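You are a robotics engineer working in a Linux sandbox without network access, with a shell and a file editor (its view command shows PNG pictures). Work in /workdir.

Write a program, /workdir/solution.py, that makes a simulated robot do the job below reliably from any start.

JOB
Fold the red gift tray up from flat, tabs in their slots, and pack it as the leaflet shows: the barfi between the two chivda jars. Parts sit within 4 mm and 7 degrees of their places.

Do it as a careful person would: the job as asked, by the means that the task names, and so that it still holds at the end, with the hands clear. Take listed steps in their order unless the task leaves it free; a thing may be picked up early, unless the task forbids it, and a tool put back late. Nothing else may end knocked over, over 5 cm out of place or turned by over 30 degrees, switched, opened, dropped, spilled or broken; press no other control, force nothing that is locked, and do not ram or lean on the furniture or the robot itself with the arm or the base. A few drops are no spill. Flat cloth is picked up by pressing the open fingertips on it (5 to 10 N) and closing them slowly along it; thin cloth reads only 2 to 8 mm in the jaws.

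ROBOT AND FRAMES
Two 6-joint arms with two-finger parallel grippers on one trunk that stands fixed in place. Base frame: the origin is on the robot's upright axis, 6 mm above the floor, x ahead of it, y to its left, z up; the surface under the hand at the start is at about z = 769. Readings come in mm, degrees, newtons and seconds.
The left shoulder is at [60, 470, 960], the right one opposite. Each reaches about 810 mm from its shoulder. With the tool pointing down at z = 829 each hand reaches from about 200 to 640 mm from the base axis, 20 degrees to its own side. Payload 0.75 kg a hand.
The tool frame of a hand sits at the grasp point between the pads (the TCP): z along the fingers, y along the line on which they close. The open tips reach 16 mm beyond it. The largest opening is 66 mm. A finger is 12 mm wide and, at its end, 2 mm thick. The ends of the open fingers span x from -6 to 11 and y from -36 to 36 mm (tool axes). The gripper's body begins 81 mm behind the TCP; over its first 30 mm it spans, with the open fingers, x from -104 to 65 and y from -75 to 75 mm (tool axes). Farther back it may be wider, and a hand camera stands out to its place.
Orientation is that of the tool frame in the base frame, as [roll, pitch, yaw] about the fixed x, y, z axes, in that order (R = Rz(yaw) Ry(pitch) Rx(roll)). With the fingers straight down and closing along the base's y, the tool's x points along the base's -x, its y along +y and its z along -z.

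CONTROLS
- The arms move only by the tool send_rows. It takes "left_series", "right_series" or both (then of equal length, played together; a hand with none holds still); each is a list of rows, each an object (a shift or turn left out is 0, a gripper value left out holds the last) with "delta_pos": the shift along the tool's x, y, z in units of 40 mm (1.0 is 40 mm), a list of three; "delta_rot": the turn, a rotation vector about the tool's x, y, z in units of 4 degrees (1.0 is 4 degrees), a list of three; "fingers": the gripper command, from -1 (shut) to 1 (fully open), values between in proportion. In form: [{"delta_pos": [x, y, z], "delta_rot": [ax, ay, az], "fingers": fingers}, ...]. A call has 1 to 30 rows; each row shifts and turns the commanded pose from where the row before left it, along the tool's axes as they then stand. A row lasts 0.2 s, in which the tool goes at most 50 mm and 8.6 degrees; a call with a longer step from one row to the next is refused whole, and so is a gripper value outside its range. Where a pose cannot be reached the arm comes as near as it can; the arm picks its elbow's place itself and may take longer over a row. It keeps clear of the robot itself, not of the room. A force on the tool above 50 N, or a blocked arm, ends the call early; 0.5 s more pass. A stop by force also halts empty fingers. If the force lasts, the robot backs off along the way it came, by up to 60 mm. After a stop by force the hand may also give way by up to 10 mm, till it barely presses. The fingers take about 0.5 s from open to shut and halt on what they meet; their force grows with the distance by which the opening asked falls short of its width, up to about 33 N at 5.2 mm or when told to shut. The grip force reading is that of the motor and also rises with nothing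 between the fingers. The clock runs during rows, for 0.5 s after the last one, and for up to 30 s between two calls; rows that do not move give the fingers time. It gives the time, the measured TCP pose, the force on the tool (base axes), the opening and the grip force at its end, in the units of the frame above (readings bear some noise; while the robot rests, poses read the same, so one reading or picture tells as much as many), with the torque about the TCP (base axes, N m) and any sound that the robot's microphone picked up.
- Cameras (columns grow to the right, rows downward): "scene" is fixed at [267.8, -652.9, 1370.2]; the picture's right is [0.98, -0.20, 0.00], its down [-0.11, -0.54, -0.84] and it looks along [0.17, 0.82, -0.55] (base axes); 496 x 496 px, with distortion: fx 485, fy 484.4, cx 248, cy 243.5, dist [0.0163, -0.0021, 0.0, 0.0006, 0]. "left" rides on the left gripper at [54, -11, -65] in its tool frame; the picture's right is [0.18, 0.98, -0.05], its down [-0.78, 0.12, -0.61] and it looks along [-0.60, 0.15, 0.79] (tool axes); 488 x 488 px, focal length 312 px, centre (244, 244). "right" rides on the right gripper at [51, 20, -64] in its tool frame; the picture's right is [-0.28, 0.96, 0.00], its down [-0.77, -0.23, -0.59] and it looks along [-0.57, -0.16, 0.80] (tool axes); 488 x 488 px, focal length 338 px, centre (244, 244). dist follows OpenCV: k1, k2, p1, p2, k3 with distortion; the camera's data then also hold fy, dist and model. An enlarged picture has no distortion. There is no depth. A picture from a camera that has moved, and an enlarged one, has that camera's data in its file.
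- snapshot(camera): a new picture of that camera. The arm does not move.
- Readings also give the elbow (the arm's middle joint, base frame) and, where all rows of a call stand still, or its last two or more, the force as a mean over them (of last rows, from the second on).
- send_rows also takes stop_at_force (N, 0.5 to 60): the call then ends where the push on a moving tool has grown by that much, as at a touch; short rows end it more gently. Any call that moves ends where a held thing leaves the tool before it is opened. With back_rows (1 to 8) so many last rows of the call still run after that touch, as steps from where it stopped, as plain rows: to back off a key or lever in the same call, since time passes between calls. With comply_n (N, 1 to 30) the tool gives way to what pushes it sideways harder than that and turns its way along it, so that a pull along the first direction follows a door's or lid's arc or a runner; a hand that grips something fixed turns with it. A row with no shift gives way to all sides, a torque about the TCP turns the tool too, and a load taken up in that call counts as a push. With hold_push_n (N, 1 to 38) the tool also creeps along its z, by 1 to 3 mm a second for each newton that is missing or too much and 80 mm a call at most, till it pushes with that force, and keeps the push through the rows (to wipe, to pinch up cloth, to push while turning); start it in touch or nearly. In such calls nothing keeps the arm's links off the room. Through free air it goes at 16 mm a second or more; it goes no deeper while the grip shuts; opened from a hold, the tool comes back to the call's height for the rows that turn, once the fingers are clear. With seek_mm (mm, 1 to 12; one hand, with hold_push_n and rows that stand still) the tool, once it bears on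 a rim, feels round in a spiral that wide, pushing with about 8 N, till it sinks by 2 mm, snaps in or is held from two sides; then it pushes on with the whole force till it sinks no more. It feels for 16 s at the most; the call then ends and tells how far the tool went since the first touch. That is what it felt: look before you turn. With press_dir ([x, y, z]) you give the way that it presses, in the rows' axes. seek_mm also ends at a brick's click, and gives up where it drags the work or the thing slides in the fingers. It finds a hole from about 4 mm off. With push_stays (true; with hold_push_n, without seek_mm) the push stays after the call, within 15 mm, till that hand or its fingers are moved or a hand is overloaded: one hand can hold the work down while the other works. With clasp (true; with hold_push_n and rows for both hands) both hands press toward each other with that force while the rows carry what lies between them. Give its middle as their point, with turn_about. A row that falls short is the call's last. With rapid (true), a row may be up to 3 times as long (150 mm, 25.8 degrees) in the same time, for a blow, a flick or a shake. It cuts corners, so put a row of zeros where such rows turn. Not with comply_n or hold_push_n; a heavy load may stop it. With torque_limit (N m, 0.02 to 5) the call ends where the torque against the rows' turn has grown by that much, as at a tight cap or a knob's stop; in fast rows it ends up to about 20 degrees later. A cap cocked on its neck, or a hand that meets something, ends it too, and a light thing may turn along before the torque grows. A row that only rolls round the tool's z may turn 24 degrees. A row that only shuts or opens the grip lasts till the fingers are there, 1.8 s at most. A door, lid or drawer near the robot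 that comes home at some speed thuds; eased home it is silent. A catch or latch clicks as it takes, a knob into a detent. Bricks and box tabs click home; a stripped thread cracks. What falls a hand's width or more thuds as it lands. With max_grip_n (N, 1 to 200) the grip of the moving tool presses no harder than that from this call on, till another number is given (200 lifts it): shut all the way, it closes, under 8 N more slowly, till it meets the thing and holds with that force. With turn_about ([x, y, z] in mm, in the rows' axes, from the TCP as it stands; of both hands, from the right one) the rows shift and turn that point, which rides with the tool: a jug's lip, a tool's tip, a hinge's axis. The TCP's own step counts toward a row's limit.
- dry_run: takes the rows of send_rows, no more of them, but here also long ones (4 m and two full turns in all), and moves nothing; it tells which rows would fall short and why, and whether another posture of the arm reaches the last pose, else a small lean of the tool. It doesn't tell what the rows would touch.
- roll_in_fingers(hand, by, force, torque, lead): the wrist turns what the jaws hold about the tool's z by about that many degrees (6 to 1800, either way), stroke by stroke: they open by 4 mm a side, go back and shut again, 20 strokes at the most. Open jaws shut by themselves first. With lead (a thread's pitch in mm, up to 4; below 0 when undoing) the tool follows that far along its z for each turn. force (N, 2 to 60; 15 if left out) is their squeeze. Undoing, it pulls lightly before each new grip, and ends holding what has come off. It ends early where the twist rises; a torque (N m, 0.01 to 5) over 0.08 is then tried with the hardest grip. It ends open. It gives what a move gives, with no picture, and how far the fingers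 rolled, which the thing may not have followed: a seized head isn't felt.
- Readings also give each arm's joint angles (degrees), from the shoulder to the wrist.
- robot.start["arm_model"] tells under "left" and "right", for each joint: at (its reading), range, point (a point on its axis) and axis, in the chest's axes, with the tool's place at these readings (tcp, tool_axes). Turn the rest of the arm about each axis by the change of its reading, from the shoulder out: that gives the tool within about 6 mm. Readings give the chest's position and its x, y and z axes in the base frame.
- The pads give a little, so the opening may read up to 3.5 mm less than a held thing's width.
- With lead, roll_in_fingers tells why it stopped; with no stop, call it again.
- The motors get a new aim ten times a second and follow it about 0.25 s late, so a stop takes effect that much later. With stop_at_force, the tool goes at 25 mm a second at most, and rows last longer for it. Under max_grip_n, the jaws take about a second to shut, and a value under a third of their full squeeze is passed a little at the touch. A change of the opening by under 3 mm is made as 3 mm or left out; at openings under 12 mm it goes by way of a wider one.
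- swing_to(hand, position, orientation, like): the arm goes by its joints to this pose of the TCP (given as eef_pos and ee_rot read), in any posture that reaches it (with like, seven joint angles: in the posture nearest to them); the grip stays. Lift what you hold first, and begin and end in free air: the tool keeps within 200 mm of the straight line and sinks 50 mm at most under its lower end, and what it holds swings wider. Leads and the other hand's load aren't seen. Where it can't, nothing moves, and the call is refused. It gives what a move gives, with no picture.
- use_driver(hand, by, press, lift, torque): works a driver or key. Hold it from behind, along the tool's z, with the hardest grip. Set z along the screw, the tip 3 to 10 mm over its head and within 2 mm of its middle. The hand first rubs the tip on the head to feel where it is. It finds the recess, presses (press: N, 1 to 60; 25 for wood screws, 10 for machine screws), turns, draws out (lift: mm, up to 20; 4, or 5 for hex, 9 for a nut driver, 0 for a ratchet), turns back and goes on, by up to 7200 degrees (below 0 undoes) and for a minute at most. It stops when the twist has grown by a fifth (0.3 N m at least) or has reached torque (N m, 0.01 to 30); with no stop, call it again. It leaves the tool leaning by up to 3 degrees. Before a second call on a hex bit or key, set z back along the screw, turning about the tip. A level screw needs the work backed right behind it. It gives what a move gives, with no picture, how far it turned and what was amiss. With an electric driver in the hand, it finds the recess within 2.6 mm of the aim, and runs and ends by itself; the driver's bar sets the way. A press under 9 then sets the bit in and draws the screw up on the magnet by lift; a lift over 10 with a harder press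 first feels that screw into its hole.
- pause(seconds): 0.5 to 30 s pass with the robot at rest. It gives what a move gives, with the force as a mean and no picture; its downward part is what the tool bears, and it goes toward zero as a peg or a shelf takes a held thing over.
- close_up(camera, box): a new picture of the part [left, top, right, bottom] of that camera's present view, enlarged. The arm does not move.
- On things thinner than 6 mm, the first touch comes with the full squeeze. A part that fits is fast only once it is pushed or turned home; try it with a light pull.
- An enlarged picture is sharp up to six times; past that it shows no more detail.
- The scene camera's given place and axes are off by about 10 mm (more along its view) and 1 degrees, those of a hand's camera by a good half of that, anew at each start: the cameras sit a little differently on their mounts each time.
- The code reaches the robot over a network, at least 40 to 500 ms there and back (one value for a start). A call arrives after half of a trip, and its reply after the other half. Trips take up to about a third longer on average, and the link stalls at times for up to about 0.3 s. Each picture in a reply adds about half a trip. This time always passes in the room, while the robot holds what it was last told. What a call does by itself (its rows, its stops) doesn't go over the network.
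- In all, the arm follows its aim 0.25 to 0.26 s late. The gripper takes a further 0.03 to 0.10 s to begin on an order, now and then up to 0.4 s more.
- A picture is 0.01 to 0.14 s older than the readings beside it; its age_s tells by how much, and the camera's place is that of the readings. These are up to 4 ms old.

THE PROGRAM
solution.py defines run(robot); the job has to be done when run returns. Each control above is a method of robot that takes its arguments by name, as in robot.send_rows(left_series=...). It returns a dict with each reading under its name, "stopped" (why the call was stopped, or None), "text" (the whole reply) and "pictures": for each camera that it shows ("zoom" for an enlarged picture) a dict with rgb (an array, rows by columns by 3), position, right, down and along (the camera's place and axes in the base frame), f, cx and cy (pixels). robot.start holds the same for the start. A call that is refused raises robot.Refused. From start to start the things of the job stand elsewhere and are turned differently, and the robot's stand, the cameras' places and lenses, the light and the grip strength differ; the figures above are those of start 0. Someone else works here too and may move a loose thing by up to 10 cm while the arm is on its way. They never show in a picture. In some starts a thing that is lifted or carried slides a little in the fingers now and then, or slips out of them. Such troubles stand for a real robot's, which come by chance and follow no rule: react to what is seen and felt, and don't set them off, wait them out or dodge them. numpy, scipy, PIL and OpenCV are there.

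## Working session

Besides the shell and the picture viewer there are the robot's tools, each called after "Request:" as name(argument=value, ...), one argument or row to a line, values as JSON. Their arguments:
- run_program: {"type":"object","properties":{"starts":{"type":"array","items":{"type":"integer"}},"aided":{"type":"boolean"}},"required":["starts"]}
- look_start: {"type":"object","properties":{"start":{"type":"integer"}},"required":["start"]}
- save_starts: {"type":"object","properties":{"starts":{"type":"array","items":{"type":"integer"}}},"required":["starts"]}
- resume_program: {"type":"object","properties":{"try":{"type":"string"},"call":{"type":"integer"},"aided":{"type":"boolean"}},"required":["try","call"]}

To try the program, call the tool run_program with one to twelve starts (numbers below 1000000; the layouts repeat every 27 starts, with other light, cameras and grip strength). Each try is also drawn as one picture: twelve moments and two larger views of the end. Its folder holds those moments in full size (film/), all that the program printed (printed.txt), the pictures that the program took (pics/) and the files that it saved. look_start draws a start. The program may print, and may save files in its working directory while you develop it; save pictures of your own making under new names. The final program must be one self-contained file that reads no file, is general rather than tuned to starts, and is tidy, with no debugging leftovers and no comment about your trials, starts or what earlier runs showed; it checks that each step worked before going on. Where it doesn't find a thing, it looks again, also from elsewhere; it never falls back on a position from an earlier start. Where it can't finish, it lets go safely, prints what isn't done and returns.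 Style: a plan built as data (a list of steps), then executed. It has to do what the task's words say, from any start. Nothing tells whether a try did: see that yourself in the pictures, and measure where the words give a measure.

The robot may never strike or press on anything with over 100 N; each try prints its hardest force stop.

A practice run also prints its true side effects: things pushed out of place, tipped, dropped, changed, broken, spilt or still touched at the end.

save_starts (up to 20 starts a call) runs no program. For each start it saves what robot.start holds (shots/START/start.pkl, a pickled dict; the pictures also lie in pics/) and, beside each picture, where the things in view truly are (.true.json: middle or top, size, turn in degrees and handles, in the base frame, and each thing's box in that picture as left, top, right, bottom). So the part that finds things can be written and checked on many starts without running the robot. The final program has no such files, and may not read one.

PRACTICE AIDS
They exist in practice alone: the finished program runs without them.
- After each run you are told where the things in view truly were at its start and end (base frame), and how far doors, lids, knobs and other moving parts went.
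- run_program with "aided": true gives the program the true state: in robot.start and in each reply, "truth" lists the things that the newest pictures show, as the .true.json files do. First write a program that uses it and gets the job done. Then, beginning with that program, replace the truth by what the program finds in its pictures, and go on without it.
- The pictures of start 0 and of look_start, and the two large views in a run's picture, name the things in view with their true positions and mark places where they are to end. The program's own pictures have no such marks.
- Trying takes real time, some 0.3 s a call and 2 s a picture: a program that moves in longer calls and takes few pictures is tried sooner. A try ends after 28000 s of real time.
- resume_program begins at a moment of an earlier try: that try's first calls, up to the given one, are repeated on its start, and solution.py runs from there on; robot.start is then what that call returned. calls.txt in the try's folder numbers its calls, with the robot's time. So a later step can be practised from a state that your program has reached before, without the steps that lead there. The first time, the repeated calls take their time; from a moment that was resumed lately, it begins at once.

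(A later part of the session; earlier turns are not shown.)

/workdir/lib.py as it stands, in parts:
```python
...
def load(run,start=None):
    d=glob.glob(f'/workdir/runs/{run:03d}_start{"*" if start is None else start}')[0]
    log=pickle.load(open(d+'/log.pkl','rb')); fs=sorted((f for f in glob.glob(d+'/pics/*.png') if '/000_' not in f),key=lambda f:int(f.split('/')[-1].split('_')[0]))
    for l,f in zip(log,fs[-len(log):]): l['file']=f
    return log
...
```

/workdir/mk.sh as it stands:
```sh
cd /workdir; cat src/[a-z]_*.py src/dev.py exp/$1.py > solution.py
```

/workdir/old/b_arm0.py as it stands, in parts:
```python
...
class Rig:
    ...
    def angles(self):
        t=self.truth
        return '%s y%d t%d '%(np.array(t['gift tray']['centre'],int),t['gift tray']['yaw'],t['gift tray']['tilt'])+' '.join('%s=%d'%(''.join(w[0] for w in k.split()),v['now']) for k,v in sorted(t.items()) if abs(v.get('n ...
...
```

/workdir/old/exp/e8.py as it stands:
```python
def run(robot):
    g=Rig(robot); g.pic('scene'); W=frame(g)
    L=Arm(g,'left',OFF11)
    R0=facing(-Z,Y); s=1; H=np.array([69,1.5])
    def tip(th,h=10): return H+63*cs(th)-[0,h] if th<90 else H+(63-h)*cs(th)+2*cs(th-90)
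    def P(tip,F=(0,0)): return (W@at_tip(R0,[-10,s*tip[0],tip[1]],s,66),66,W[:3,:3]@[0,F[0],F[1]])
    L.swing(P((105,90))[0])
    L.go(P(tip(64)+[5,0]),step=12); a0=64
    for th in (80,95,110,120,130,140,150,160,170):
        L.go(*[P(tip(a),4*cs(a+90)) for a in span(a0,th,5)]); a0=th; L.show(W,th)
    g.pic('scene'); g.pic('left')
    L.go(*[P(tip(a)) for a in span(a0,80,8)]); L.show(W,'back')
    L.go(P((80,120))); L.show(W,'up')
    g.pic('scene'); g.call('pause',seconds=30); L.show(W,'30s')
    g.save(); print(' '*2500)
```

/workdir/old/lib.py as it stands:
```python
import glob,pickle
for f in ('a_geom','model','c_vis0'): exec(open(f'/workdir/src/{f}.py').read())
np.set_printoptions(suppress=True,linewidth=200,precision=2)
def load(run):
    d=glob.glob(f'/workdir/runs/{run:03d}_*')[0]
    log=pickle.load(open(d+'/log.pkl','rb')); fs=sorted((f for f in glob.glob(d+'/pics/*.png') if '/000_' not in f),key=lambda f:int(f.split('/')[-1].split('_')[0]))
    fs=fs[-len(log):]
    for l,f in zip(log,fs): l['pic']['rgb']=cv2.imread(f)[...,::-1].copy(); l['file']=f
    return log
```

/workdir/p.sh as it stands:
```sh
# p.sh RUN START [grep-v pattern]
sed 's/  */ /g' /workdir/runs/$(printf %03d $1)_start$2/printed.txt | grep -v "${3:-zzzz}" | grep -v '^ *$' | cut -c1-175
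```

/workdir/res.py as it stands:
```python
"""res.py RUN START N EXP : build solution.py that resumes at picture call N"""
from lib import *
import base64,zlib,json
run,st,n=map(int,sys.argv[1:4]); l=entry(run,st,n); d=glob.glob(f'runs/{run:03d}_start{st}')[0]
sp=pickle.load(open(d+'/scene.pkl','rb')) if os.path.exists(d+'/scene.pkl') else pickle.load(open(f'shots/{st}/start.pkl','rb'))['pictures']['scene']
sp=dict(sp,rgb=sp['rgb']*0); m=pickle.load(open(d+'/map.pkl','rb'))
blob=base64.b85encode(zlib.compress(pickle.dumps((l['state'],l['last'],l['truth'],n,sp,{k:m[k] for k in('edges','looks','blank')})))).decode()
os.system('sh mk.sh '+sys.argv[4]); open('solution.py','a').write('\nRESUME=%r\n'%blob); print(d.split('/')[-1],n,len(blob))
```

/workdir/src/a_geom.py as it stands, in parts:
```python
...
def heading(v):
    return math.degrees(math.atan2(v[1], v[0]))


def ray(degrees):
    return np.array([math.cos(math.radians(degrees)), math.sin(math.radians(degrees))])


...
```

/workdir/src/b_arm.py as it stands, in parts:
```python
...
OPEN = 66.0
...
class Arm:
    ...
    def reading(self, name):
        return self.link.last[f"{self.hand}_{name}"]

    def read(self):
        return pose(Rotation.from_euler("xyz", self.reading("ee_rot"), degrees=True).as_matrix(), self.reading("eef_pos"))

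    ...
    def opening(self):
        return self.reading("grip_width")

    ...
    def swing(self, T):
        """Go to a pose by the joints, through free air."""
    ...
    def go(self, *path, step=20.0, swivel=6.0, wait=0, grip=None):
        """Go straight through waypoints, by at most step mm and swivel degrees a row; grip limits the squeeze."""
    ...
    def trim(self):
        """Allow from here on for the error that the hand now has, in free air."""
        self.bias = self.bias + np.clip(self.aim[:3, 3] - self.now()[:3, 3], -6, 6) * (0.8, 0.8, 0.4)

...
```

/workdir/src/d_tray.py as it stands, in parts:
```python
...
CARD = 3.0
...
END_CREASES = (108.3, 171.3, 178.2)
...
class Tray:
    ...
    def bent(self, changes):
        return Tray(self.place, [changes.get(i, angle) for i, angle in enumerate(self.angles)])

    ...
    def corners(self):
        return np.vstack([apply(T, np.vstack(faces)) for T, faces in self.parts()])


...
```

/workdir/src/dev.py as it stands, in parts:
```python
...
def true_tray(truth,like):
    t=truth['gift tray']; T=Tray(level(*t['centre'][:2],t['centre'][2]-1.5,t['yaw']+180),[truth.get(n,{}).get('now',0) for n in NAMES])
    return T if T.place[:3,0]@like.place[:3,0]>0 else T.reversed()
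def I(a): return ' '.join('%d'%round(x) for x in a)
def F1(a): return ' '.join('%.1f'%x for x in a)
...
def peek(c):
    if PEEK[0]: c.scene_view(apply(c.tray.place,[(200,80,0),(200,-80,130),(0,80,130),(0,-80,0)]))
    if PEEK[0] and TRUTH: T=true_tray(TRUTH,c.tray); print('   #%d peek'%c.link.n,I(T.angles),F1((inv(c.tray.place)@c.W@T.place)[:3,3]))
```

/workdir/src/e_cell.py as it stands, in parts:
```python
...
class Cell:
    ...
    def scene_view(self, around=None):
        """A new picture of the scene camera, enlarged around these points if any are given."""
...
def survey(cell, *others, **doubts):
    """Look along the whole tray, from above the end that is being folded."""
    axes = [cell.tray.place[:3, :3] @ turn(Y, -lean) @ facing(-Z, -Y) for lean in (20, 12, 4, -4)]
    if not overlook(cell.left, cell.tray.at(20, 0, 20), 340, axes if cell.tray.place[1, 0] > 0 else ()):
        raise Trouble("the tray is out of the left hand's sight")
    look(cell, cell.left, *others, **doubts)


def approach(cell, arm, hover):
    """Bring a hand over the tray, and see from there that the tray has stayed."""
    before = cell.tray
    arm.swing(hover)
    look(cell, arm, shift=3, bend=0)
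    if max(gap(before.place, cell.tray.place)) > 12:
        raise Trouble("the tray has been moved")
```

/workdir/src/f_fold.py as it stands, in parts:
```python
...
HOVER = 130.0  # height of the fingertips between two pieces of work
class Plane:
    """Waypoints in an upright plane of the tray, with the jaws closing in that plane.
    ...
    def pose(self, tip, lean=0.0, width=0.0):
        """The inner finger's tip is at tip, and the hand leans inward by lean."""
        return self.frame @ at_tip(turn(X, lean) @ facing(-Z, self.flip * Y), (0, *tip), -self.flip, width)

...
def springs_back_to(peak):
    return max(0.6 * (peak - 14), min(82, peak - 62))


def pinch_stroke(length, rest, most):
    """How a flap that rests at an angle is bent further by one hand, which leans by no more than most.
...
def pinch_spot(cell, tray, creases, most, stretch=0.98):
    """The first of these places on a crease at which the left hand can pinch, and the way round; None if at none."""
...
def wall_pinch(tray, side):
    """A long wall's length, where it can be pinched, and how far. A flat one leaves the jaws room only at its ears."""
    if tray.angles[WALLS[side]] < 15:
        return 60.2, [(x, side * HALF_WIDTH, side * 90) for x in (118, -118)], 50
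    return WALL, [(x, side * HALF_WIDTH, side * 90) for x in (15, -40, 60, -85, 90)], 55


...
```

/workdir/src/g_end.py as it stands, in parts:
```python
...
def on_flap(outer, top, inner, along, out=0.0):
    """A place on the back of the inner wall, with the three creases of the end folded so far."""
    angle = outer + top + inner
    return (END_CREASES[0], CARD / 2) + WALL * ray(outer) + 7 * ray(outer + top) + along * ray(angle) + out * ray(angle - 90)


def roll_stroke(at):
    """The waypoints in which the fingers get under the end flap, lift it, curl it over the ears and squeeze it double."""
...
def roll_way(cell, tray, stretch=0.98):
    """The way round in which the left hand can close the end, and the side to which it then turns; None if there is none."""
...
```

```bash
cd /workdir && cat > t10.py <<'E'
import glob,pickle,numpy as np
for d in sorted(glob.glob('runs/*')):
    try: L=pickle.load(open(d+'/log.pkl','rb'))
    except Exception: continue
    out={}
    for l in L:
        t=l.get('truth') if isinstance(l,dict) else None
        if not isinstance(t,dict): continue
        for n in ('front wall','back wall'):
            if n in t and 'now' in t[n]:
                v=round(t[n]['now']); s=out.setdefault(n,[])
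                if not s or abs(s[-1]-v)>1: s.append(v)
    for n,s in out.items():
        if max(s)>100: print(d[5:],n[:1],s[-22:])
E
python3 t10.py | tail -30
```

```text
012_start11 b [40, 117, 65]
013_start11 b [65, 121, 69]
019_start11 f [71, 146, 85, 152, 89, 87]
019_start11 b [61, 55, 106, 65, 109, 67]
020_start11 b [60, 138, 78, 143, 83, 79, 83, 74, 80]
042_start2 f [81, 95, 112, 123, 118, 81]
047_start2 f [81, 140, 146]
```

```bash
cd /workdir && for r in 042 047; do echo == $r; grep -v '^RESUME=' runs/${r}_start2/solution.py | awk '/^def trial/{f=1} f' | cut -c1-220; sh p.sh ${r#0} 2 | head -30; done; echo == 019; awk '/^def trial/{f=1} f' runs/019_start11/solution.py | cut -c1-200 | head -30;  sh p.sh 19 11 | tail -30
```

```text
== 042
def trial(c):
    a=c.right; survey(c)
    for lean,flip,w in ((35,1,60),(35,1,20),(25,1,60),(45,-1,60),(35,-1,60)):
        T = c.tray.place @ at_tip(turn(Y, -lean) @ facing(-Z, -flip * Y), (-127, 0, CARD))
        print(lean,flip,w,a.reaches(T),a.solve(T))
        if not a.reaches(T): continue
        if a.tip()[2]<c.table+20: a.go(raised(a.aim,5),raised(a.aim @ pose(None, -130 * Z), 30))
        a.swing(raised(T @ pose(None, -130 * Z), 30)); a.go((raised(T @ pose(None, -20 * Z), 4), w)); a.trim()
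        a.go((T,w),(T,w,-12*Z),step=6,wait=1); a.go((T,w,-26*Z),wait=2); c.scene_view(apply(c.tray.place,[(-100,80,0),(-260,-80,130),(-100,-80,130),(-260,80,0)]))
    survey(c)
    s=ear_stroke(c.tray,1,ear_flip(c,c.tray,1)); L=c.left
    L.swing(raised(s[0][0],40)); L.go(s[0],wait=1,grip=200); L.trim()
    for i in range(1,24,4):
        L.go(*s[i:i+4],step=14); peek(c); tell(c)
    L.go(*s[25:],step=14); survey(c)

#185 t334 look l at 393 256 71 | 82 79 -8 -5 -8 -6 0 0 15 0 0 1 | ex 0.99 || err 0.7 -1.1 0.0 -0.2 | 81 80 -8 -5 -8 -5 0 0 12 0 0 0
35 1 60 True [ 62.04 49.75 64.2 9.46 31.71 164.82]
 #187 r trial tips -139.3 29.7 23.2 / -139.3 -30.4 23.3 err -0.8 -0.3 -0.1 F -11 3 3 w 60.1 0.1
 #188 r trial tips -124.7 28.8 8.3 / -125.3 -31.3 8.1 err 1.9 -1.1 5.1 F -8 2 15 w 60.1 0.1
 #189 r trial tips -125.0 28.8 8.0 / -125.6 -31.3 8.1 err 1.7 -1.1 5.0 F -8 2 22 w 60.1 0.0
35 1 20 True [ 62.04 49.75 64.2 9.46 31.71 164.82]
 #191 r trial tips -202.0 32.7 141.0 / -201.9 -27.4 141.0 err -0.4 2.6 1.5 F 11 -3 -1 w 60.1 0.0
 #193 r trial tips -139.8 7.3 24.3 / -139.8 -12.6 24.4 err -1.3 -2.6 1.0 F -12 2 3 w 19.9 0.1
 #194 r trial tips -125.0 10.4 8.1 / -125.1 -9.5 8.2 err 1.9 0.6 5.1 F -8 0 15 w 19.9 0.0
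 #195 r trial tips -125.1 10.4 8.0 / -125.1 -9.5 8.0 err 1.9 0.5 5.0 F -11 2 22 w 19.9 0.1
25 1 60 False [ 62.53 56.14 47.71 4.41 51.46 169.84]
45 -1 60 True [ 61.64 47.12 73.82 24.22 15.75 -29.85]
 #197 r trial tips -199.5 13.4 141.2 / -199.5 -6.5 141.2 err 2.1 3.4 1.7 F 12 -3 -2 w 19.9 0.1
 #199 r trial tips -141.9 -31.8 20.9 / -141.5 28.5 21.1 err -0.5 -1.6 -0.1 F -10 1 1 w 60.3 0.0
 #200 r trial tips -125.0 -31.5 9.1 / -124.6 28.8 9.2 err 2.0 -1.3 6.0 F -5 1 16 w 60.3 0.1
 #201 r trial tips -125.0 -31.6 8.9 / -124.8 28.7 9.0 err 2.0 -1.4 5.8 F -1 1 24 w 60.3 0.1
35 -1 60 True [ 62.12 50.49 62.02 9.01 33.12 -14.61]
 #203 r trial tips -218.7 -26.7 125.8 / -218.8 33.6 126.1 err 0.1 3.3 1.0 F 10 -3 -2 w 60.3 0.1
 #205 r trial tips -140.1 -33.0 23.2 / -140.3 27.3 23.0 err -1.7 -2.8 -0.3 F -13 2 1 w 60.3 0.0
 #206 r trial tips -124.2 -30.4 8.5 / -123.7 29.7 8.5 err 2.9 -0.3 5.4 F -6 0 14 w 60.1 0.1
 #207 r trial tips -124.2 -30.4 8.3 / -123.8 29.7 8.2 err 2.9 -0.3 5.2 F -1 0 25 w 60.1 0.1
#210 t372 look l at 396 269 71 | 82 79 -8 -5 -8 -6 0 0 15 1 0 1 | ex 0.98 || err 0.5 -1.0 0.0 -0.1 | 81 80 -8 -5 -8 -5 0 0 12 0 0 0
 #212 l trial tips 140.0 121.9 97.8 / 140.0 121.9 97.8 err -0.0 -0.1 -2.2 F -1 -1 2 w 0.0 23.6
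 #213 l trial tips 146.6 68.8 43.9 / 146.6 68.8 43.9 err -1.2 0.5 0.9 F -1 9 2 w 0.0 23.3
#214 t379 at 396 269 71 | 82 79 -8 -5 -8 -6 0 0 15 1 0 1 | ex 0.98 || err 0.5 -1.0 0.0 -0.1 | 95 80 9 -5 -8 -5 0 0 12 0 0 0
 #215 l trial tips 144.7 49.1 42.0 / 144.7 49.1 42.0 err 3.4 2.7 -1.0 F 2 9 0 w 0.0 23.8
#216 t380 at 396 269 71 | 82 79 -8 -5 -8 -6 0 0 15 1 0 1 | ex 0.98 || err 0.5 -1.0 -2.0 -0.1 | 112 80 14 -5 -8 -5 -4 0 12 1 0 0
 #217 l trial tips 136.5 36.6 43.5 / 136.5 36.6 43.5 err 11.8 5.6 0.4 F 7 14 4 w 0.0 23.8
#218 t382 at 396 269 71 | 82 79 -8 -5 -8 -6 0 0 15 1 0 1 | ex 0.98 || err 0.8 1.2 -4.0 -0.1 | 123 80 19 -5 -21 -5 -11 1 12 2 0 0
 #219 l trial tips 102.7 30.0 43.1 / 102.7 30.0 43.1 err 0.6 3.7 0.1 F 3 5 3 w 0.0 23.5
== 047
def trial(c):
    arm=c.left; survey(c)
    side=1
    def poses(flip):
        at=Plane(c.tray,0,side*HALF_WIDTH,side*90,flip); return [at.pose((0,100)),at.pose((-50,8),10)]
    flip=easier_flip(arm,poses); at=Plane(c.tray,0,side*HALF_WIDTH,side*90,flip)
    T=holding_pose(c.right,c.tray); T=pose(None,c.tray.place[:3,:3]@(0,-25*side,0))@T
    c.right.swing(backed_off(T)); c.right.go((backed_off(T),0),(raised(T,14),0),(T,0),(T,0,-20*Z),step=10)
    arm.swing(at.pose((20,110))); arm.go(at((20,100)),at((20,52)),wait=1)
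    arm.go(*[at(52*ray(a)+(0,1.5)+3*ray(a-90)) for a in span(80,150,5)],step=8,wait=1); peek(c)
    arm.go(*[at(52*ray(a)+(0,1.5)+2*ray(a-90),0,0,6) for a in span(150,166,5)],step=8,wait=1); peek(c)
    arm.go(*[at(56*ray(a)+(0,1.5)+3*ray(a-90)) for a in span(166,70,8)],at((30,110)),step=8,wait=1); peek(c)

#185 t334 look l at 394 256 71 | 82 79 -8 -5 -8 -6 0 0 15 0 0 1 | ex 0.99 || err 0.8 -1.2 0.0 -0.2 | 81 80 -8 -5 -8 -5 0 0 12 0 0 0
 #187 r trial tips -122.9 -26.9 8.2 / -122.9 -26.9 8.2 err -0.8 -1.8 2.1 F -10 3 20 w 0.0 24.0
 #189 l trial tips -0.7 112.3 50.3 / -0.4 70.3 50.0 err -0.6 2.1 -1.9 F 1 0 3 w 42.0 0.1
 #190 l trial tips -0.7 30.4 32.4 / -0.7 18.6 32.4 err -0.7 -0.9 2.3 F 2 10 8 w 11.8 10.0
 #191 peek 140 80 -9 -5 -9 -5 0 0 12 0 0 0 -0.4 0.3 0.0
 #192 l trial tips -0.6 26.9 28.0 / -0.6 14.3 28.0 err -0.6 1.7 12.0 F 4 17 31 w 12.6 12.4
 #193 peek 146 80 -18 -5 -18 -5 0 0 12 0 0 0 -0.4 0.3 0.0
 STOPPED stopped in row 20 (right hand): the force on the tool passed its limit at 50 N (the readings are from after the stop); the commanded pose is now the measured one
 #194 l trial tips -5.7 92.7 80.6 / -5.7 92.7 80.6 err 0.0 0.0 0.0 F -1 -2 4 w 0.0 25.7
FAIL Trouble('the left hand was stopped: stopped in row 20 (right hand): the force on the tool passed its limit at 50 N (the readings are from after the stop); the commanded p
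== 019
down t198 tips [ 1.5 21.4 2.6] [ 1.7 -44.4 2.9] err [ 1.5 -0.3 -0.3] F [-3. -3. 26.] w 65.8 0.1 | [396 155 753] y-89 t0 bw=60 fw=70 lfe=-1
135 t203 tips [ 0.9 -21.4 22.7] [ 0.5 -45.1 3.3] err [ 0.3 -0.6 -0.2] F [ 6. 13. 30.] w 30.7 0.1 | [396 154 753] y-89 t0 bw=60 fw=135 lfe=-4
150 t205 tips [ 0.8 -24.4 19.4] [ 0.2 -45.2 3.9] err [0.1 0.3 1.4] F [-2. -0. 22.] w 26.0 7.6 | [397 154 753] y-89 t0 bw=60 fw=143 lfe=-17
160 t206 tips [ 0.6 -25.6 17.7] [ 0.3 -45. 6.1] err [0.1 0.9 3.9] F [-1. -1. 25.] w 22.6 8.7 | [397 154 753] y-89 t0 bw=60 fw=147 lfe=-22
170 t208 tips [ 0.5 -25.8 18.3] [ 0.2 -44.1 11.9] err [0.2 1.9 9.5] F [-1. -2. 31.] w 19.4 17.1 | [397 154 753] y-89 t0 bw=60 fw=146 lfe=-25
back t213 tips [ 2. 17.9 2.5] [ 2.3 -48.1 2.9] err [ 2.2 -3.9 -0.3] F [-5. -7. 11.] w 66.0 0.5 | [391 157 753] y-89 t0 bw=59 fw=85 lfe=-9 rfe=-9
up t215 tips [ -1.1 20.8 111.1] [ -0.4 -45. 111.4] err [-0.7 -0.9 1.3] F [ 1. -1. -5.] w 65.8 0.1 | [388 159 753] y-89 t0 bw=59 fw=85 lfe=-9 rfe=-9
down t220 tips [1.4 5.3 2.6] [ 1.3 -60.1 2.8] err [ 1.4 -0.4 -0.3] F [-1. 0. 28.] w 65.4 0.0 | [390 159 753] y-89 t0 bw=59 fw=85 lfe=-9 rfe=-9
135 t224 tips [ 1.2 -30. 30.4] [ 0.6 -62.3 3.6] err [ 0.5 -1.9 0.1] F [ 7. 12. 29.] w 41.9 0.1 | [392 158 753] y-89 t0 bw=57 fw=134 lfe=-9 rfe=-9
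150 t226 tips [ 1.2 -36.4 23. ] [ 0.6 -62.8 3.4] err [ 0.6 -1.9 0.4] F [-5. -5. 19.] w 32.8 5.0 | [392 158 753] y-89 t0 bw=55 fw=147 lfe=-27 rfe=-27
160 t228 tips [ 0.8 -37.6 21.9] [ 0.4 -62. 7.5] err [ 0.3 -0.5 4.9] F [-1. -1. 24.] w 28.3 7.8 | [392 158 753] y-89 t0 bw=55 fw=149 lfe=-30 rfe=-30
170 t229 tips [ 1.1 -38.1 20.6] [ 0.7 -60.8 12.9] err [ 0.9 0.7 10.3] F [ 0. -2. 29.] w 23.9 6.9 | [392 158 753] y-89 t0 bw=55 fw=151 lfe=-36 rfe=-36
back t234 tips [1.2 2.9 2.9] [ 1.2 -63.1 3.3] err [ 1.3 -3.1 0.1] F [-6. -7. 12.] w 66.0 0.0 | [391 159 753] y-89 t0 bw=55 fw=89 lfe=-20 rfe=-20
up t237 tips [ 0.3 5.4 110.8] [ 0.8 -60.6 111.2] err [ 0.6 -0.6 1. ] F [ 1. -0. -5.] w 66.0 0.1 | [387 162 753] y-89 t0 bw=55 fw=89 lfe=-20 rfe=-20
down t242 tips [ -0.9 -28.2 3. ] [-1.3 37.8 2.7] err [-1.2 0.9 -0.2] F [ 5. 6. 27.] w 66.0 0.1 | [370 160 753] y-88 t0 bw=47 fw=88 lfe=-20 rfe=-20
135 t247 tips [ -2.5 -28.2 4.1] [ -3.4 -13.1 16.3] err [-3. 0.6 0.7] F [ 0. 2. 28.] w 19.4 0.1 | [370 161 753] y-88 t0 bw=114 fw=88 lfe=-20 rfe=-20
150 t249 tips [ -2.5 -28.2 3.9] [ -3.1 -15.3 13.4] err [-2.8 1.2 1. ] F [-3. -1. 18.] w 16.1 0.1 | [370 161 753] y-88 t0 bw=115 fw=88 lfe=-20 rfe=-20
160 t251 tips [ -2.9 -28.3 3.1] [ -3.4 -17.6 9.3] err [-3.1 0.9 0.1] F [-5. -4. 16.] w 12.4 0.2 | [370 161 753] y-88 t0 bw=113 fw=88 lfe=-20 rfe=-20
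170 t252 tips [ -2.4 -28.1 3.2] [ -2.6 -17.2 6.9] err [-2.4 1.6 0.4] F [-5. -5. 25.] w 11.5 3.6 | [370 161 753] y-88 t0 bw=105 fw=88 lfe=-20 rfe=-20
back t258 tips [ -2.5 -30. 2.9] [-2.8 36. 1.9] err [-2.8 -0.7 -0.6] F [-4. -6. 24.] w 66.0 0.0 | [367 161 753] y-88 t0 bw=65 fw=88 lfe=-20 rfe=-20
up t260 tips [ -2.4 -26.2 109.5] [ -2.5 39.8 109.5] err [-2.5 2.8 -0.5] F [ 1. 1. -5.] w 66.0 0.2 | [367 162 753] y-88 t0 bw=65 fw=88 lfe=-20 rfe=-20
down t265 tips [ -0.8 -39.3 2.8] [-0.9 26.5 2.8] err [-0.8 -0.9 -0.2] F [ 2. 3. 25.] w 65.8 0.1 | [345 161 753] y-88 t0 bw=51 fw=88 lfe=-20 rfe=-20
135 t270 tips [ -0.9 -38. 3.7] [ -2.2 -16.7 21.4] err [-1.5 0.9 0.8] F [-1. 2. 31.] w 27.7 0.1 | [346 161 753] y-88 t0 bw=112 fw=88 lfe=-20 rfe=-20
150 t272 tips [ -1.8 -37.3 3.7] [ -2.5 -21.5 15.6] err [-2.2 1.1 0.4] F [-4. -2. 18.] w 19.8 0.1 | [346 161 753] y-88 t0 bw=117 fw=86 lfe=-20 rfe=-20
160 t274 tips [ -1.4 -37.6 3.5] [ -2. -23.2 12.1] err [-1.8 1.1 0.6] F [-3. -2. 17.] w 16.7 0.0 | [346 161 753] y-88 t0 bw=114 fw=86 lfe=-20 rfe=-20
170 t275 tips [ -1.8 -36.6 2.9] [ -2.1 -22.1 7.9] err [-1.9 2.8 0.2] F [-4. -2. 24.] w 15.4 4.8 | [346 161 753] y-88 t0 bw=109 fw=86 lfe=-20 rfe=-20
back t281 tips [ -1. -39.2 3. ] [-1.5 26.8 2.6] err [-1.3 -0.6 -0.2] F [-6. -7. 27.] w 66.0 0.5 | [342 161 753] y-87 t0 bw=67 fw=86 lfe=-20 rfe=-20
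up t283 tips [ -0.4 -37.7 109.5] [ -0.6 28.1 109.3] err [-0.6 0.7 -0.6] F [ 1. -1. -5.] w 65.8 0.1 | [342 162 753] y-87 t0 bw=67 fw=86 lfe=-20 rfe=-20
```

```bash
cd /workdir && cat > exp/e7.py <<'E'
def trial(c):
    arm, way = c.left, roll_way(c, c.tray)
    at = Plane(c.tray, 0, 0, 0, way[0])
    under, lift, curl, squeeze = roll_stroke(at)
    def astride(outer, angle, press=0.0, squeeze=0.0):
        top=np.interp(angle-outer,(0,120,150,180),(8,16,35,70))
        tip = on_flap(outer, top, angle - outer-top, 47, 1.5)
        lean=max(-47,(outer+angle)/2-182)
        width=((END_CREASES[0], CARD / 2)+1.5*ray(outer-90)-tip)@ray(outer-90)/(ray(lean)@ray(outer-90))
        return at(tip, lean, min(OPEN,width), press, squeeze)
    arm.swing(under[0][0]); arm.go(under[1], step=12, grip=200); arm.trim(); arm.go(*under[2:], step=4); arm.go(*lift); peek(c)
    def astride0(outer, angle, height):
        top=np.interp(angle-outer,(0,120,150,180),(8,16,35,70))
        tip = on_flap(outer, top, angle - outer-top, 47, 1.5)
        across = (END_CREASES[0], CARD / 2) + height * ray(outer) + 1.5 * ray(outer - 90) - tip
        return at(tip, max(-47, heading(across)), min(OPEN, np.linalg.norm(across)))
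    for row in ((60,125),(60,145),(60,165),(60,183),(68,193),(75,204),(80,218)):
        w=astride(*row); print(row,w[1]); arm.go(w,step=5,swivel=3); peek(c)
    for row in ((82,225),(84,232),(87,248),(90,270)):
        arm.go(astride(*row,6,OPEN),step=3,swivel=2,wait=2); peek(c)
E
python3 res.py 57 9 185 e7
```

```text
057_start9 185 59894
```

Request:
resume_program(
  try="057_start9",
  call=185,
  aided=true,
)

```text
start 9: the program ran to its end; ended at 370 s after 24 calls; force stops 1, the hardest at 59 N; side effects: gift right side is still touched; gift left side is still touched; gift left roll is still touched; gift left inner is still touched; picture: runs/058_start9/film.png
truly, at the start (base frame, mm): gift tray middle [536.0, 257.0, 791.0], turned -90.0 degrees; barfi pack middle [571.0, -112.0, 816.0], turned 95.0 degrees; chivda jar middle [398.0, -152.0, 826.0], turned 54.0 degrees; chivda jar middle [492.0, -140.0, 826.0], turned -45.0 degrees; gift tray right front ear middle [436.0, 122.0, 791.0], turned to 0.0 degrees (shut 90.0, open 0.0); snack board middle [476.0, -141.0, 795.0], turned -74.0 degrees; gift tray front wall middle [435.0, 258.0, 791.0], turned to 0.0 degrees (shut 90.0, open 0.0); gift tray right outer wall middle [535.0, 117.0, 791.0], turned to 0.0 degrees (shut 90.0, open 0.0); gift tray right wall top middle [535.0, 83.0, 791.0], turned to 0.0 degrees (shut 90.0, open 0.0); gift tray right inner wall middle [535.0, 48.0, 791.0], turned to 0.0 degrees (shut 90.0, open 0.0); gift tray left front ear middle [437.0, 394.0, 791.0], turned to 0.0 degrees (shut 90.0, open 0.0); gift tray right back ear middle [635.0, 121.0, 791.0], turned to 0.0 degrees (shut 90.0, open 0.0); gift tray back wall middle [636.0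, 257.0, 791.0], turned to 0.0 degrees (shut 90.0, open 0.0); gift tray left outer wall middle [536.0, 397.0, 791.0], turned to 0.0 degrees (shut 90.0, open 0.0); gift tray left wall top middle [536.0, 432.0, 791.0], turned to 0.0 degrees (shut 90.0, open 0.0); kitchen roll middle [710.0, -314.0, 905.0], turned -81.0 degrees
truly, at the end (base frame, mm): gift tray middle [456.0, 221.0, 791.0], turned -92.0 degrees; barfi pack middle [571.0, -112.0, 816.0], turned 95.0 degrees; chivda jar middle [398.0, -152.0, 826.0], turned 54.0 degrees; chivda jar middle [492.0, -140.0, 826.0], turned -45.0 degrees; gift tray left wall top middle [459.0, 327.0, 858.0], turned to 16.3 degrees (shut 90.0, open 0.0); gift tray right outer wall middle [451.0, 81.0, 791.0], turned to -0.0 degrees (shut 90.0, open 0.0); gift tray left inner wall middle [458.0, 298.0, 849.0], turned to 96.2 degrees (shut 90.0, open 0.0); gift tray left outer wall middle [459.0, 329.0, 823.0], turned to 90.7 degrees (shut 90.0, open 0.0); gift tray right wall top middle [450.0, 46.0, 791.0], turned to 0.1 degrees (shut 90.0, open 0.0); gift tray left back ear middle [506.0, 323.0, 828.0], turned to 92.0 degrees (shut 90.0, open 0.0); gift tray left front ear middle [413.0, 326.0, 828.0], turned to 92.0 degrees (shut 90.0, open 0.0); gift tray right back ear middle [528.0, 82.0, 821.0], turned to 0.5 degrees (shut 90.0, open 0.0); gift tray right front ear middle [370.0, 88.0, 819.0], turned to -9.4 degrees (shut 90.0, open 0.0); gift tray right inner wall middle [449.0, 12.0, 791.0], turned to -0.0 degrees (shut 90.0, open 0.0); gift tray back wall middle [533.0, 218.0, 822.0], turned to 75.4 degrees (shut 90.0, open 0.0); gift tray front wall middle [379.0, 224.0, 822.0], turned to 75.4 degrees (shut 90.0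, open 0.0)
truly, parts that move: gift tray right front ear turns from 90 (shut) to 0 (open) degrees: 0 at the start, -26.9 to 0.2 on the way, -9.4 at the end; gift tray front wall turns from 90 (shut) to 0 (open) degrees: 0 at the start, 0 to 146.5 on the way, 75.4 at the end; gift tray right outer wall turns from 90 (shut) to 0 (open) degrees: 0 at the start, 0 to 0.4 on the way, -0 at the end; gift tray right wall top turns from 90 (shut) to 0 (open) degrees: 0 at the start, -0.1 to 0.1 on the way, 0.1 at the end; gift tray right inner wall turns from 90 (shut) to 0 (open) degrees: 0 at the start, -0.1 to 0 on the way, -0 at the end; gift tray left front ear turns from 90 (shut) to 0 (open) degrees: 0 at the start, -26.9 to 133.3 on the way, 92 at the end; gift tray right back ear turns from 90 (shut) to 0 (open) degrees: 0 at the start, -11.4 to 0.5 on the way, 0.5 at the end; gift tray back wall turns from 90 (shut) to 0 (open) degrees: 0 at the start, 0 to 142.7 on the way, 75.4 at the end
```

```bash
cd /workdir && sh p.sh 58 9
```

```text
 #187 l trial tips 254.5 -0.2 14.8 / 254.5 -0.2 14.8 err -0.5 -0.2 0.8 F 3 -1 3 w 0.0 24.8
 #188 l trial tips 234.0 0.6 1.9 / 234.0 0.6 1.9 err 2.9 0.7 -1.0 F 3 -8 -5 w 0.0 25.1
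 #189 l trial tips 132.7 -1.4 110.2 / 163.9 -1.0 76.5 err 3.2 -1.0 0.5 F 3 -10 -3 w 46.0 0.1
 #190 peek 74 74 79 79 -9 0 60 10 33 0 0 0 -0.7 0.8 1.0
(60, 125) 47.01192765552441
 #191 l trial tips 119.5 -1.4 100.8 / 150.8 -0.7 67.0 err 3.0 -1.0 -1.1 F 2 -1 4 w 46.0 0.1
 #192 peek 73 74 83 83 -9 0 72 8 29 0 0 0 -0.7 0.8 0.0
(60, 145) 52.121802236097714
 #193 l trial tips 106.5 -1.4 91.8 / 141.6 -1.1 53.7 err 2.3 -1.1 0.8 F 2 -1 6 w 51.9 0.3
 #194 peek 73 74 87 87 -9 0 84 7 28 0 0 0 -0.7 0.8 0.0
(60, 165) 51.341871315398386
 #195 l trial tips 98.1 -1.7 81.8 / 133.5 -1.5 42.9 err 1.9 -1.4 4.6 F 2 -1 10 w 52.6 1.5
 #196 peek 73 74 95 95 -9 0 92 10 30 0 0 0 -0.7 0.8 0.0
(60, 183) 45.89119869675986
 #197 l trial tips 90.6 -1.8 73.8 / 121.7 -1.4 38.4 err -3.4 -1.5 10.6 F 2 3 15 w 47.1 5.1
 #198 peek 73 74 100 100 -9 0 93 36 39 0 0 0 -0.7 0.8 0.0
(68, 193) 47.62039075458021
 #199 l trial tips 90.3 -2.5 72.0 / 121.4 -2.3 36.4 err 3.9 -2.3 13.4 F 7 9 21 w 47.3 5.2
 #200 peek 73 74 99 100 -9 0 93 33 54 0 0 0 -0.7 0.8 0.0
(75, 204) 46.851815695490146
 #201 l trial tips 88.2 -7.4 71.5 / 121.6 -7.7 39.0 err 7.8 -7.0 19.3 F 9 10 16 w 46.6 4.6
 #202 peek 74 74 100 100 -9 0 93 34 55 0 0 0 -1.8 -2.2 0.0
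(80, 218) 40.50522285757378
 #203 l trial tips 85.4 -13.7 70.9 / 119.6 -14.0 46.9 err 6.9 -13.0 27.2 F 10 11 25 w 41.8 4.1
 #204 peek 74 74 100 101 -9 0 93 34 57 0 0 0 -4.0 -6.1 0.0
 #205 l trial tips 90.2 -15.4 69.5 / 103.4 -15.6 61.6 err 1.1 -14.5 36.0 F 10 11 43 w 15.4 28.7
 #206 peek 74 74 92 92 -9 0 91 11 98 0 0 0 -4.0 -6.1 0.0
 #207 l trial tips 90.1 -15.5 68.6 / 103.5 -15.6 62.0 err 0.7 -14.5 37.7 F 10 11 44 w 15.0 27.4
 #208 peek 75 75 92 92 -9 0 91 15 98 0 0 0 -4.0 -6.1 0.0
 STOPPED stopped in row 4 (left hand): the force on the tool passed its limit at 59 N (the readings are from after the stop); the commanded pose is now the measured one
 #209 l trial tips 92.1 -18.8 70.2 / 102.5 -18.9 66.0 err 0.0 0.0 0.0 F 0 -3 5 w 11.2 13.8
FAIL Trouble('the left hand was stopped: stopped in row 4 (left hand): the force on the tool passed its limit at 59 N (the readings are from after the stop); the commanded pos
```

```bash
cd /workdir && python3 - <<'E'
s=open('exp/e7.py').read()
s=s.replace("    for row in ((60,125),(60,145),(60,165),(60,183),(68,193),(75,204),(80,218)):","    arm.go(*curl[:2],astride0(88,172,32),step=5,swivel=3); peek(c)\n    for row in ((80,177),(70,181),(60,184),(68,194),(75,205),(80,218)):")
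open('exp/e7.py','w').write(s)
E
python3 res.py 57 9 185 e7
```

```text
057_start9 185 59894
```

Request:
resume_program(
  try="057_start9",
  call=185,
  aided=true,
)

```text
start 9: the program ran to its end; ended at 376 s after 27 calls; force stops 0; side effects: gift right side is still touched; gift left side is still touched; gift left inner is still touched; picture: runs/059_start9/film.png
truly, at the start (base frame, mm): gift tray middle [536.0, 257.0, 791.0], turned -90.0 degrees; barfi pack middle [571.0, -112.0, 816.0], turned 95.0 degrees; chivda jar middle [398.0, -152.0, 826.0], turned 54.0 degrees; chivda jar middle [492.0, -140.0, 826.0], turned -45.0 degrees; gift tray right front ear middle [436.0, 122.0, 791.0], turned to 0.0 degrees (shut 90.0, open 0.0); snack board middle [476.0, -141.0, 795.0], turned -74.0 degrees; gift tray front wall middle [435.0, 258.0, 791.0], turned to 0.0 degrees (shut 90.0, open 0.0); gift tray right outer wall middle [535.0, 117.0, 791.0], turned to 0.0 degrees (shut 90.0, open 0.0); gift tray right wall top middle [535.0, 83.0, 791.0], turned to 0.0 degrees (shut 90.0, open 0.0); gift tray right inner wall middle [535.0, 48.0, 791.0], turned to 0.0 degrees (shut 90.0, open 0.0); gift tray left front ear middle [437.0, 394.0, 791.0], turned to 0.0 degrees (shut 90.0, open 0.0); gift tray right back ear middle [635.0, 121.0, 791.0], turned to 0.0 degrees (shut 90.0, open 0.0); gift tray back wall middle [636.0, 257.0, 791.0], turned to 0.0 degrees (shut 90.0, open 0.0); gift tray left outer wall middle [536.0, 397.0, 791.0], turned to 0.0 degrees (shut 90.0, open 0.0); gift tray left wall top middle [536.0, 432.0, 791.0], turned to 0.0 degrees (shut 90.0, open 0.0); kitchen roll middle [710.0, -314.0, 905.0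], turned -81.0 degrees
truly, at the end (base frame, mm): gift tray middle [450.0, 223.0, 791.0], turned -90.0 degrees; barfi pack middle [571.0, -112.0, 816.0], turned 95.0 degrees; chivda jar middle [398.0, -152.0, 826.0], turned 54.0 degrees; chivda jar middle [492.0, -140.0, 826.0], turned -45.0 degrees; gift tray left wall top middle [450.0, 330.0, 857.0], turned to 30.9 degrees (shut 90.0, open 0.0); gift tray right outer wall middle [451.0, 83.0, 791.0], turned to -0.0 degrees (shut 90.0, open 0.0); gift tray left inner wall middle [450.0, 309.0, 836.0], turned to 111.2 degrees (shut 90.0, open 0.0); gift tray left outer wall middle [450.0, 332.0, 823.0], turned to 89.8 degrees (shut 90.0, open 0.0); gift tray left back ear middle [494.0, 328.0, 827.0], turned to 90.2 degrees (shut 90.0, open 0.0); gift tray right wall top middle [451.0, 49.0, 791.0], turned to 0.1 degrees (shut 90.0, open 0.0); gift tray left front ear middle [407.0, 328.0, 827.0], turned to 90.2 degrees (shut 90.0, open 0.0); gift tray right back ear middle [525.0, 87.0, 821.0], turned to 0.5 degrees (shut 90.0, open 0.0); gift tray right front ear middle [371.0, 88.0, 820.0], turned to -9.4 degrees (shut 90.0, open 0.0); gift tray right inner wall middle [451.0, 14.0, 791.0], turned to -0.0 degrees (shut 90.0, open 0.0); gift tray back wall middle [525.0, 223.0, 822.0], turned to 79.4 degrees (shut 90.0, open 0.0); gift tray front wall middle [376.0, 223.0, 822.0], turned to 79.5 degrees (shut 90.0, open 0.0)
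truly, parts that move: gift tray right front ear turns from 90 (shut) to 0 (open) degrees: 0 at the start, -9.5 to 0 on the way, -9.4 at the end; gift tray front wall turns from 90 (shut) to 0 (open) degrees: 0 at the start, 0 to 79.5 on the way, 79.5 at the end; gift tray right outer wall turns from 90 (shut) to 0 (open) degrees: 0 at the start, 0 to 0.4 on the way, -0 at the end; gift tray right wall top turns from 90 (shut) to 0 (open) degrees: 0 at the start, 0 to 0.1 on the way, 0.1 at the end; gift tray right inner wall turns from 90 (shut) to 0 (open) degrees: 0 at the start, 0 to 0 on the way, -0 at the end; gift tray left front ear turns from 90 (shut) to 0 (open) degrees: 0 at the start, 0 to 106.3 on the way, 90.2 at the end; gift tray right back ear turns from 90 (shut) to 0 (open) degrees: 0 at the start, 0 to 0.5 on the way, 0.5 at the end; gift tray back wall turns from 90 (shut) to 0 (open) degrees: 0 at the start, 0 to 79.4 on the way, 79.4 at the end
```

```bash
cd /workdir && sh p.sh 59 9 '^('
```

```text
 #187 l trial tips 254.7 0.5 14.6 / 254.7 0.5 14.6 err -0.3 0.5 0.6 F 1 -2 3 w 0.0 24.7
 #188 l trial tips 234.9 -0.2 1.9 / 234.9 -0.2 1.9 err 3.9 -0.1 -1.0 F 5 -8 -5 w 0.0 25.4
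 #189 l trial tips 132.3 -1.8 110.2 / 163.4 -1.4 76.3 err 2.8 -1.4 0.4 F 4 -8 -3 w 46.0 0.1
 #190 peek 74 74 79 79 -9 0 60 10 33 0 0 0 -0.7 0.8 1.0
 #191 l trial tips 64.4 -2.1 80.7 / 111.8 -1.7 34.8 err 1.6 -1.7 1.1 F 2 -1 6 w 66.0 0.1
 #192 peek 73 74 106 107 -9 0 95 25 46 0 0 0 -0.7 0.8 0.0
 #193 l trial tips 68.8 -1.9 78.0 / 111.5 -1.8 31.1 err -2.9 -1.8 2.8 F 0 -3 5 w 63.4 1.1
 #194 peek 73 74 94 94 -9 0 91 26 55 0 0 0 -0.7 0.8 0.0
 #195 l trial tips 78.5 -0.4 72.2 / 113.4 -0.4 33.6 err -5.6 -0.4 4.0 F -3 -1 7 w 52.1 2.8
 #196 peek 73 74 88 88 -9 0 84 27 70 0 0 0 -0.7 0.8 0.0
 #197 l trial tips 80.9 0.2 70.3 / 111.7 -0.0 35.4 err -13.1 0.0 8.0 F -8 1 11 w 46.6 8.0
 #198 peek 73 74 88 88 -9 0 84 20 80 0 0 0 -0.7 0.8 0.0
 #199 l trial tips 77.1 -0.1 67.4 / 109.7 -0.5 30.3 err -8.6 -0.3 8.8 F -1 -1 14 w 49.3 5.4
 #200 peek 74 74 97 93 -9 0 91 15 86 0 0 0 -0.7 0.8 0.0
 #201 l trial tips 76.3 -0.8 65.9 / 110.7 -1.6 33.2 err -3.8 -1.1 14.0 F 3 9 12 w 47.5 4.4
 #202 peek 75 74 98 94 -9 0 92 17 86 0 0 0 -0.7 0.8 0.0
 #203 l trial tips 75.0 -6.0 64.7 / 109.1 -6.8 40.9 err -3.7 -6.0 21.1 F 5 12 18 w 41.6 3.9
 #204 peek 76 74 97 94 -9 0 92 17 88 0 0 0 -1.8 -2.2 0.0
 #205 l trial tips 79.3 -6.8 61.0 / 106.9 -7.4 45.1 err -2.9 -6.7 23.6 F 4 9 28 w 31.9 26.4
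 #206 peek 76 75 91 90 -9 0 90 10 106 0 0 0 -1.9 -3.2 0.0
 #207 l trial tips 81.0 -7.2 58.1 / 106.7 -7.6 46.0 err -2.5 -6.9 24.5 F 5 12 28 w 28.4 28.8
 #208 peek 77 76 90 90 -9 0 90 14 109 0 0 0 -1.9 -3.2 0.0
 #209 l trial tips 81.4 -8.4 54.8 / 105.7 -8.8 47.8 err -5.3 -7.9 27.9 F 5 12 39 w 25.3 25.6
 #210 peek 78 78 91 91 -9 0 90 22 109 0 0 0 -2.9 -3.1 0.0
 #211 l trial tips 83.9 -8.7 51.0 / 105.8 -8.9 49.5 err -9.7 -7.9 30.6 F 7 23 41 w 22.0 28.2
 #212 peek 79 79 91 91 -9 0 90 31 111 0 0 0 -2.9 -3.1 0.0
```

```bash
cd /workdir && cp exp/e7.py exp/e8.py && cat > exp/e7.py <<'E'
def pk(c,tag):
    c.scene_view(c.tray.corners()); print('  pk',tag,'t%.1f'%c.link.last['time_s'],F1(true_tray(TRUTH,c.tray).angles[:6]),I(c.left.reading('force')),c.left.opening(),c.left.reading('finger_force'))
def trial(cell):
  VERB[0]=0
  for hold in (1,25):
    index=0; length,creases,most=wall_pinch(cell.tray,1)
    arm, (crease, flip) = cell.left, pinch_spot(cell, cell.tray, creases, most)
    approach(cell, arm, Plane(cell.tray, *crease, flip).pose((0, HOVER), 0, OPEN))
    before, at = cell.tray, Plane(cell.tray, *crease, flip)
    rest = max(0.0, before.angles[index])
    out, up = length * ray(rest)
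    inside, by_edge, by_tip = pinch_stroke(length, rest, most)
    print(inside,by_edge[0],by_edge[-1],by_tip[-1])
    expected = max(rest, springs_back_to((by_edge + by_tip)[-1][0]))
    pin = max(-inside, out + 3 - OPEN - 0.08 * up), CARD
    clear, width = max(pin[0], (out - OPEN) / 2), by_edge[0][2]
    back = [row for row in (by_edge + by_tip)[::-2] if row[0] > expected - 6]
    lean = back[-1][1]
    arm.go(at((clear, up + 14), -2.2, OPEN), grip=8)
    arm.trim()
    arm.go(at((clear, 12), -2.2, OPEN), at((pin[0], 7), -2.2, OPEN), at(pin, -2.2, OPEN), at(pin, -2.2, OPEN, 30), step=6)
    arm.go(at(pin, -2.2, width, 30, 8), wait=3); pk(cell,'start')
    press = 30 + np.clip(24 - arm.reading("force")[2], -4, 8)
    arm.go(*[at(pin, lean, width, press, 8) for _, lean, width in by_edge])
    arm.go(*[at(pin, lean, width, press + 2, 1.5) for _, lean, width in by_tip], wait=hold, grip=25); pk(cell,'peak')
    arm.go(*[at(pin, lean, width, 28) for _, lean, width in back]); pk(cell,'back')
    arm.go(at(pin, lean, OPEN, 20), wait=2); pk(cell,'open')
    arm.go(at((pin[0], 8), lean, OPEN), at((0, 25), lean, OPEN)); pk(cell,'out')
    arm.go(at((0, 80), lean, OPEN), at((0, HOVER), 0, OPEN)); pk(cell,'up')
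    cell.tray = before.bent({index: expected})
    survey(cell, before)
E
python3 res.py 57 9 161 e7
```

```text
057_start9 161 59095
```

Request:
resume_program(
  try="057_start9",
  call=161,
  aided=true,
)

```text
start 9: the program ran to its end; ended at 319 s after 21 calls; force stops 0; side effects: none; picture: runs/060_start9/film.png
truly, at the start (base frame, mm): gift tray middle [536.0, 257.0, 791.0], turned -90.0 degrees; barfi pack middle [571.0, -112.0, 816.0], turned 95.0 degrees; chivda jar middle [398.0, -152.0, 826.0], turned 54.0 degrees; chivda jar middle [492.0, -140.0, 826.0], turned -45.0 degrees; gift tray right front ear middle [436.0, 122.0, 791.0], turned to 0.0 degrees (shut 90.0, open 0.0); snack board middle [476.0, -141.0, 795.0], turned -74.0 degrees; gift tray front wall middle [435.0, 258.0, 791.0], turned to 0.0 degrees (shut 90.0, open 0.0); gift tray right outer wall middle [535.0, 117.0, 791.0], turned to 0.0 degrees (shut 90.0, open 0.0); gift tray right wall top middle [535.0, 83.0, 791.0], turned to 0.0 degrees (shut 90.0, open 0.0); gift tray right inner wall middle [535.0, 48.0, 791.0], turned to 0.0 degrees (shut 90.0, open 0.0); gift tray left front ear middle [437.0, 394.0, 791.0], turned to 0.0 degrees (shut 90.0, open 0.0); gift tray right back ear middle [635.0, 121.0, 791.0], turned to 0.0 degrees (shut 90.0, open 0.0); gift tray back wall middle [636.0, 257.0, 791.0], turned to 0.0 degrees (shut 90.0, open 0.0); gift tray left outer wall middle [536.0, 397.0, 791.0], turned to 0.0 degrees (shut 90.0, open 0.0); gift tray left wall top middle [536.0, 432.0, 791.0], turned to 0.0 degrees (shut 90.0, open 0.0); kitchen roll middle [710.0, -314.0, 905.0], turned -81.0 degrees
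truly, at the end (base frame, mm): gift tray middle [449.0, 229.0, 791.0], turned -88.0 degrees; barfi pack middle [571.0, -112.0, 816.0], turned 95.0 degrees; chivda jar middle [398.0, -152.0, 826.0], turned 54.0 degrees; chivda jar middle [492.0, -140.0, 826.0], turned -45.0 degrees; gift tray front wall middle [376.0, 226.0, 823.0], turned to 81.7 degrees (shut 90.0, open 0.0); gift tray left front ear middle [361.0, 360.0, 820.0], turned to -17.6 degrees (shut 90.0, open 0.0); gift tray right front ear middle [372.0, 91.0, 820.0], turned to -17.6 degrees (shut 90.0, open 0.0); gift tray back wall middle [526.0, 232.0, 822.0], turned to 75.9 degrees (shut 90.0, open 0.0); gift tray left outer wall middle [443.0, 369.0, 791.0], turned to 0.1 degrees (shut 90.0, open 0.0); gift tray right outer wall middle [455.0, 89.0, 791.0], turned to 0.0 degrees (shut 90.0, open 0.0); gift tray left wall top middle [442.0, 404.0, 791.0], turned to 0.0 degrees (shut 90.0, open 0.0); gift tray left back ear middle [520.0, 368.0, 821.0], turned to 0.3 degrees (shut 90.0, open 0.0); gift tray right wall top middle [456.0, 54.0, 791.0], turned to -0.0 degrees (shut 90.0, open 0.0); gift tray right back ear middle [531.0, 96.0, 821.0], turned to 0.5 degrees (shut 90.0, open 0.0); gift tray left inner wall middle [441.0, 437.0, 798.0], turned to 12.4 degrees (shut 90.0, open 0.0); gift tray right inner wall middle [458.0, 20.0, 791.0], turned to -0.0 degrees (shut 90.0, open 0.0)
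truly, parts that move: gift tray right front ear turns from 90 (shut) to 0 (open) degrees: 0 at the start, -34.7 to 0.2 on the way, -17.6 at the end; gift tray front wall turns from 90 (shut) to 0 (open) degrees: 0 at the start, 0 to 149.4 on the way, 81.7 at the end; gift tray right outer wall turns from 90 (shut) to 0 (open) degrees: 0 at the start, 0 to 0.2 on the way, 0 at the end; gift tray right wall top turns from 90 (shut) to 0 (open) degrees: 0 at the start, -0.1 to 0 on the way, -0 at the end; gift tray right inner wall turns from 90 (shut) to 0 (open) degrees: 0 at the start, -0.1 to 0 on the way, -0 at the end; gift tray left front ear turns from 90 (shut) to 0 (open) degrees: 0 at the start, -34.7 to 8.5 on the way, -17.6 at the end; gift tray right back ear turns from 90 (shut) to 0 (open) degrees: 0 at the start, -11.4 to 0.5 on the way, 0.5 at the end; gift tray back wall turns from 90 (shut) to 0 (open) degrees: 0 at the start, 0 to 142.7 on the way, 75.9 at the end
```

```bash
cd /workdir && sh p.sh 60 9 '^('
```

```text
#163 t292 glance l at 454 220 91 | 77 79 -10 0 -11 0 0 0 18 -1 0 2 | ex 0.92 || err 0.4 0.4 0.0 0.1 | 76 78 -10 0 -10 0 0 0 12 0 0 0
54.06790002802509 (np.float64(76.84324664785326), -1.697179875749029, np.float64(59.71232843790995)) (np.float64(76.84324664785326), -1.697179875749029, np.float64(59.71232843
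 pk start t299.1 83.1 78.4 -9.5 0.3 -9.5 0.5 -7 5 25 56.1 4.8
 pk peak t305.6 149.4 76.4 -34.7 0.3 -34.7 0.5 -18 7 33 28.2 10.3
 pk back t308.6 83.3 75.9 -17.6 0.3 -17.6 0.5 8 -6 14 55.0 1.3
 pk open t310.0 83.2 75.9 -17.6 0.3 -17.6 0.5 8 -5 8 66.0 0.2
 pk out t311.8 81.8 75.9 -17.6 0.3 -17.6 0.5 8 -5 -3 66.0 0.0
 pk up t313.9 81.7 75.9 -17.6 0.3 -17.6 0.5 2 2 -6 66.0 0.1
#180 t316 look l at 458 221 92 | 82 76 -18 0 -19 0 -1 0 18 -1 0 2 | ex 0.99 || err -0.3 -1.1 0.0 0.4 | 82 76 -18 0 -18 0 0 0 12 0 0 0
#182 t319 glance l at 458 221 92 | 82 76 -18 0 -19 0 -1 0 18 -1 0 2 | ex 0.50 || err -0.3 -1.1 0.0 0.4 | 82 76 -18 0 -18 0 0 0 12 0 0 0
FAIL Trouble('the tray is not as expected') [('trial', 1295), ('approach', 825), ('look', 1251), ('look', 809)]
```

```bash
cd /workdir && cat > exp/e7.py <<'E'
def trial(c):
    arm, way = c.left, roll_way(c, c.tray)
    at = Plane(c.tray, 0, 0, 0, way[0])
    under, lift, curl, squeeze = roll_stroke(at)
    def astride(outer, angle, clear=0, press=0.0, squeeze=0.0):
        top=np.interp(angle-outer,(0,70,150,180),(8,22,35,70))
        tip = on_flap(outer, top, angle - outer-top, 47, 1.5)
        lean=max(-47,(outer+angle)/2-182)
        width=((END_CREASES[0], CARD / 2)+1.5*ray(outer-90)-tip)@ray(outer-90)/(ray(lean)@ray(outer-90))
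        return at(tip, lean, min(OPEN,width+clear), press, squeeze)
    VERB[0]=0
    arm.swing(under[0][0]); arm.go(under[1], step=12, grip=200); arm.trim(); arm.go(*under[2:], step=4); arm.go(*lift); VERB[0]=1
    arm.go(*curl[:2],astride(88,172,10),step=5,swivel=3); peek(c)
    for row in ((72,168,20),(60,176,20),(50,176,20),(60,185,10),(68,195,8),(75,206,6),(80,219,4)):
        w=astride(*row); print(row,w[1]); arm.go(w,step=5,swivel=3); peek(c)
    for row in ((82,225),(84,232),(87,248),(90,270)):
        arm.go(astride(*row,0,6,OPEN),step=3,swivel=2,wait=2); peek(c)
E
python3 res.py 57 9 185 e7
```

```text
057_start9 185 59894
```

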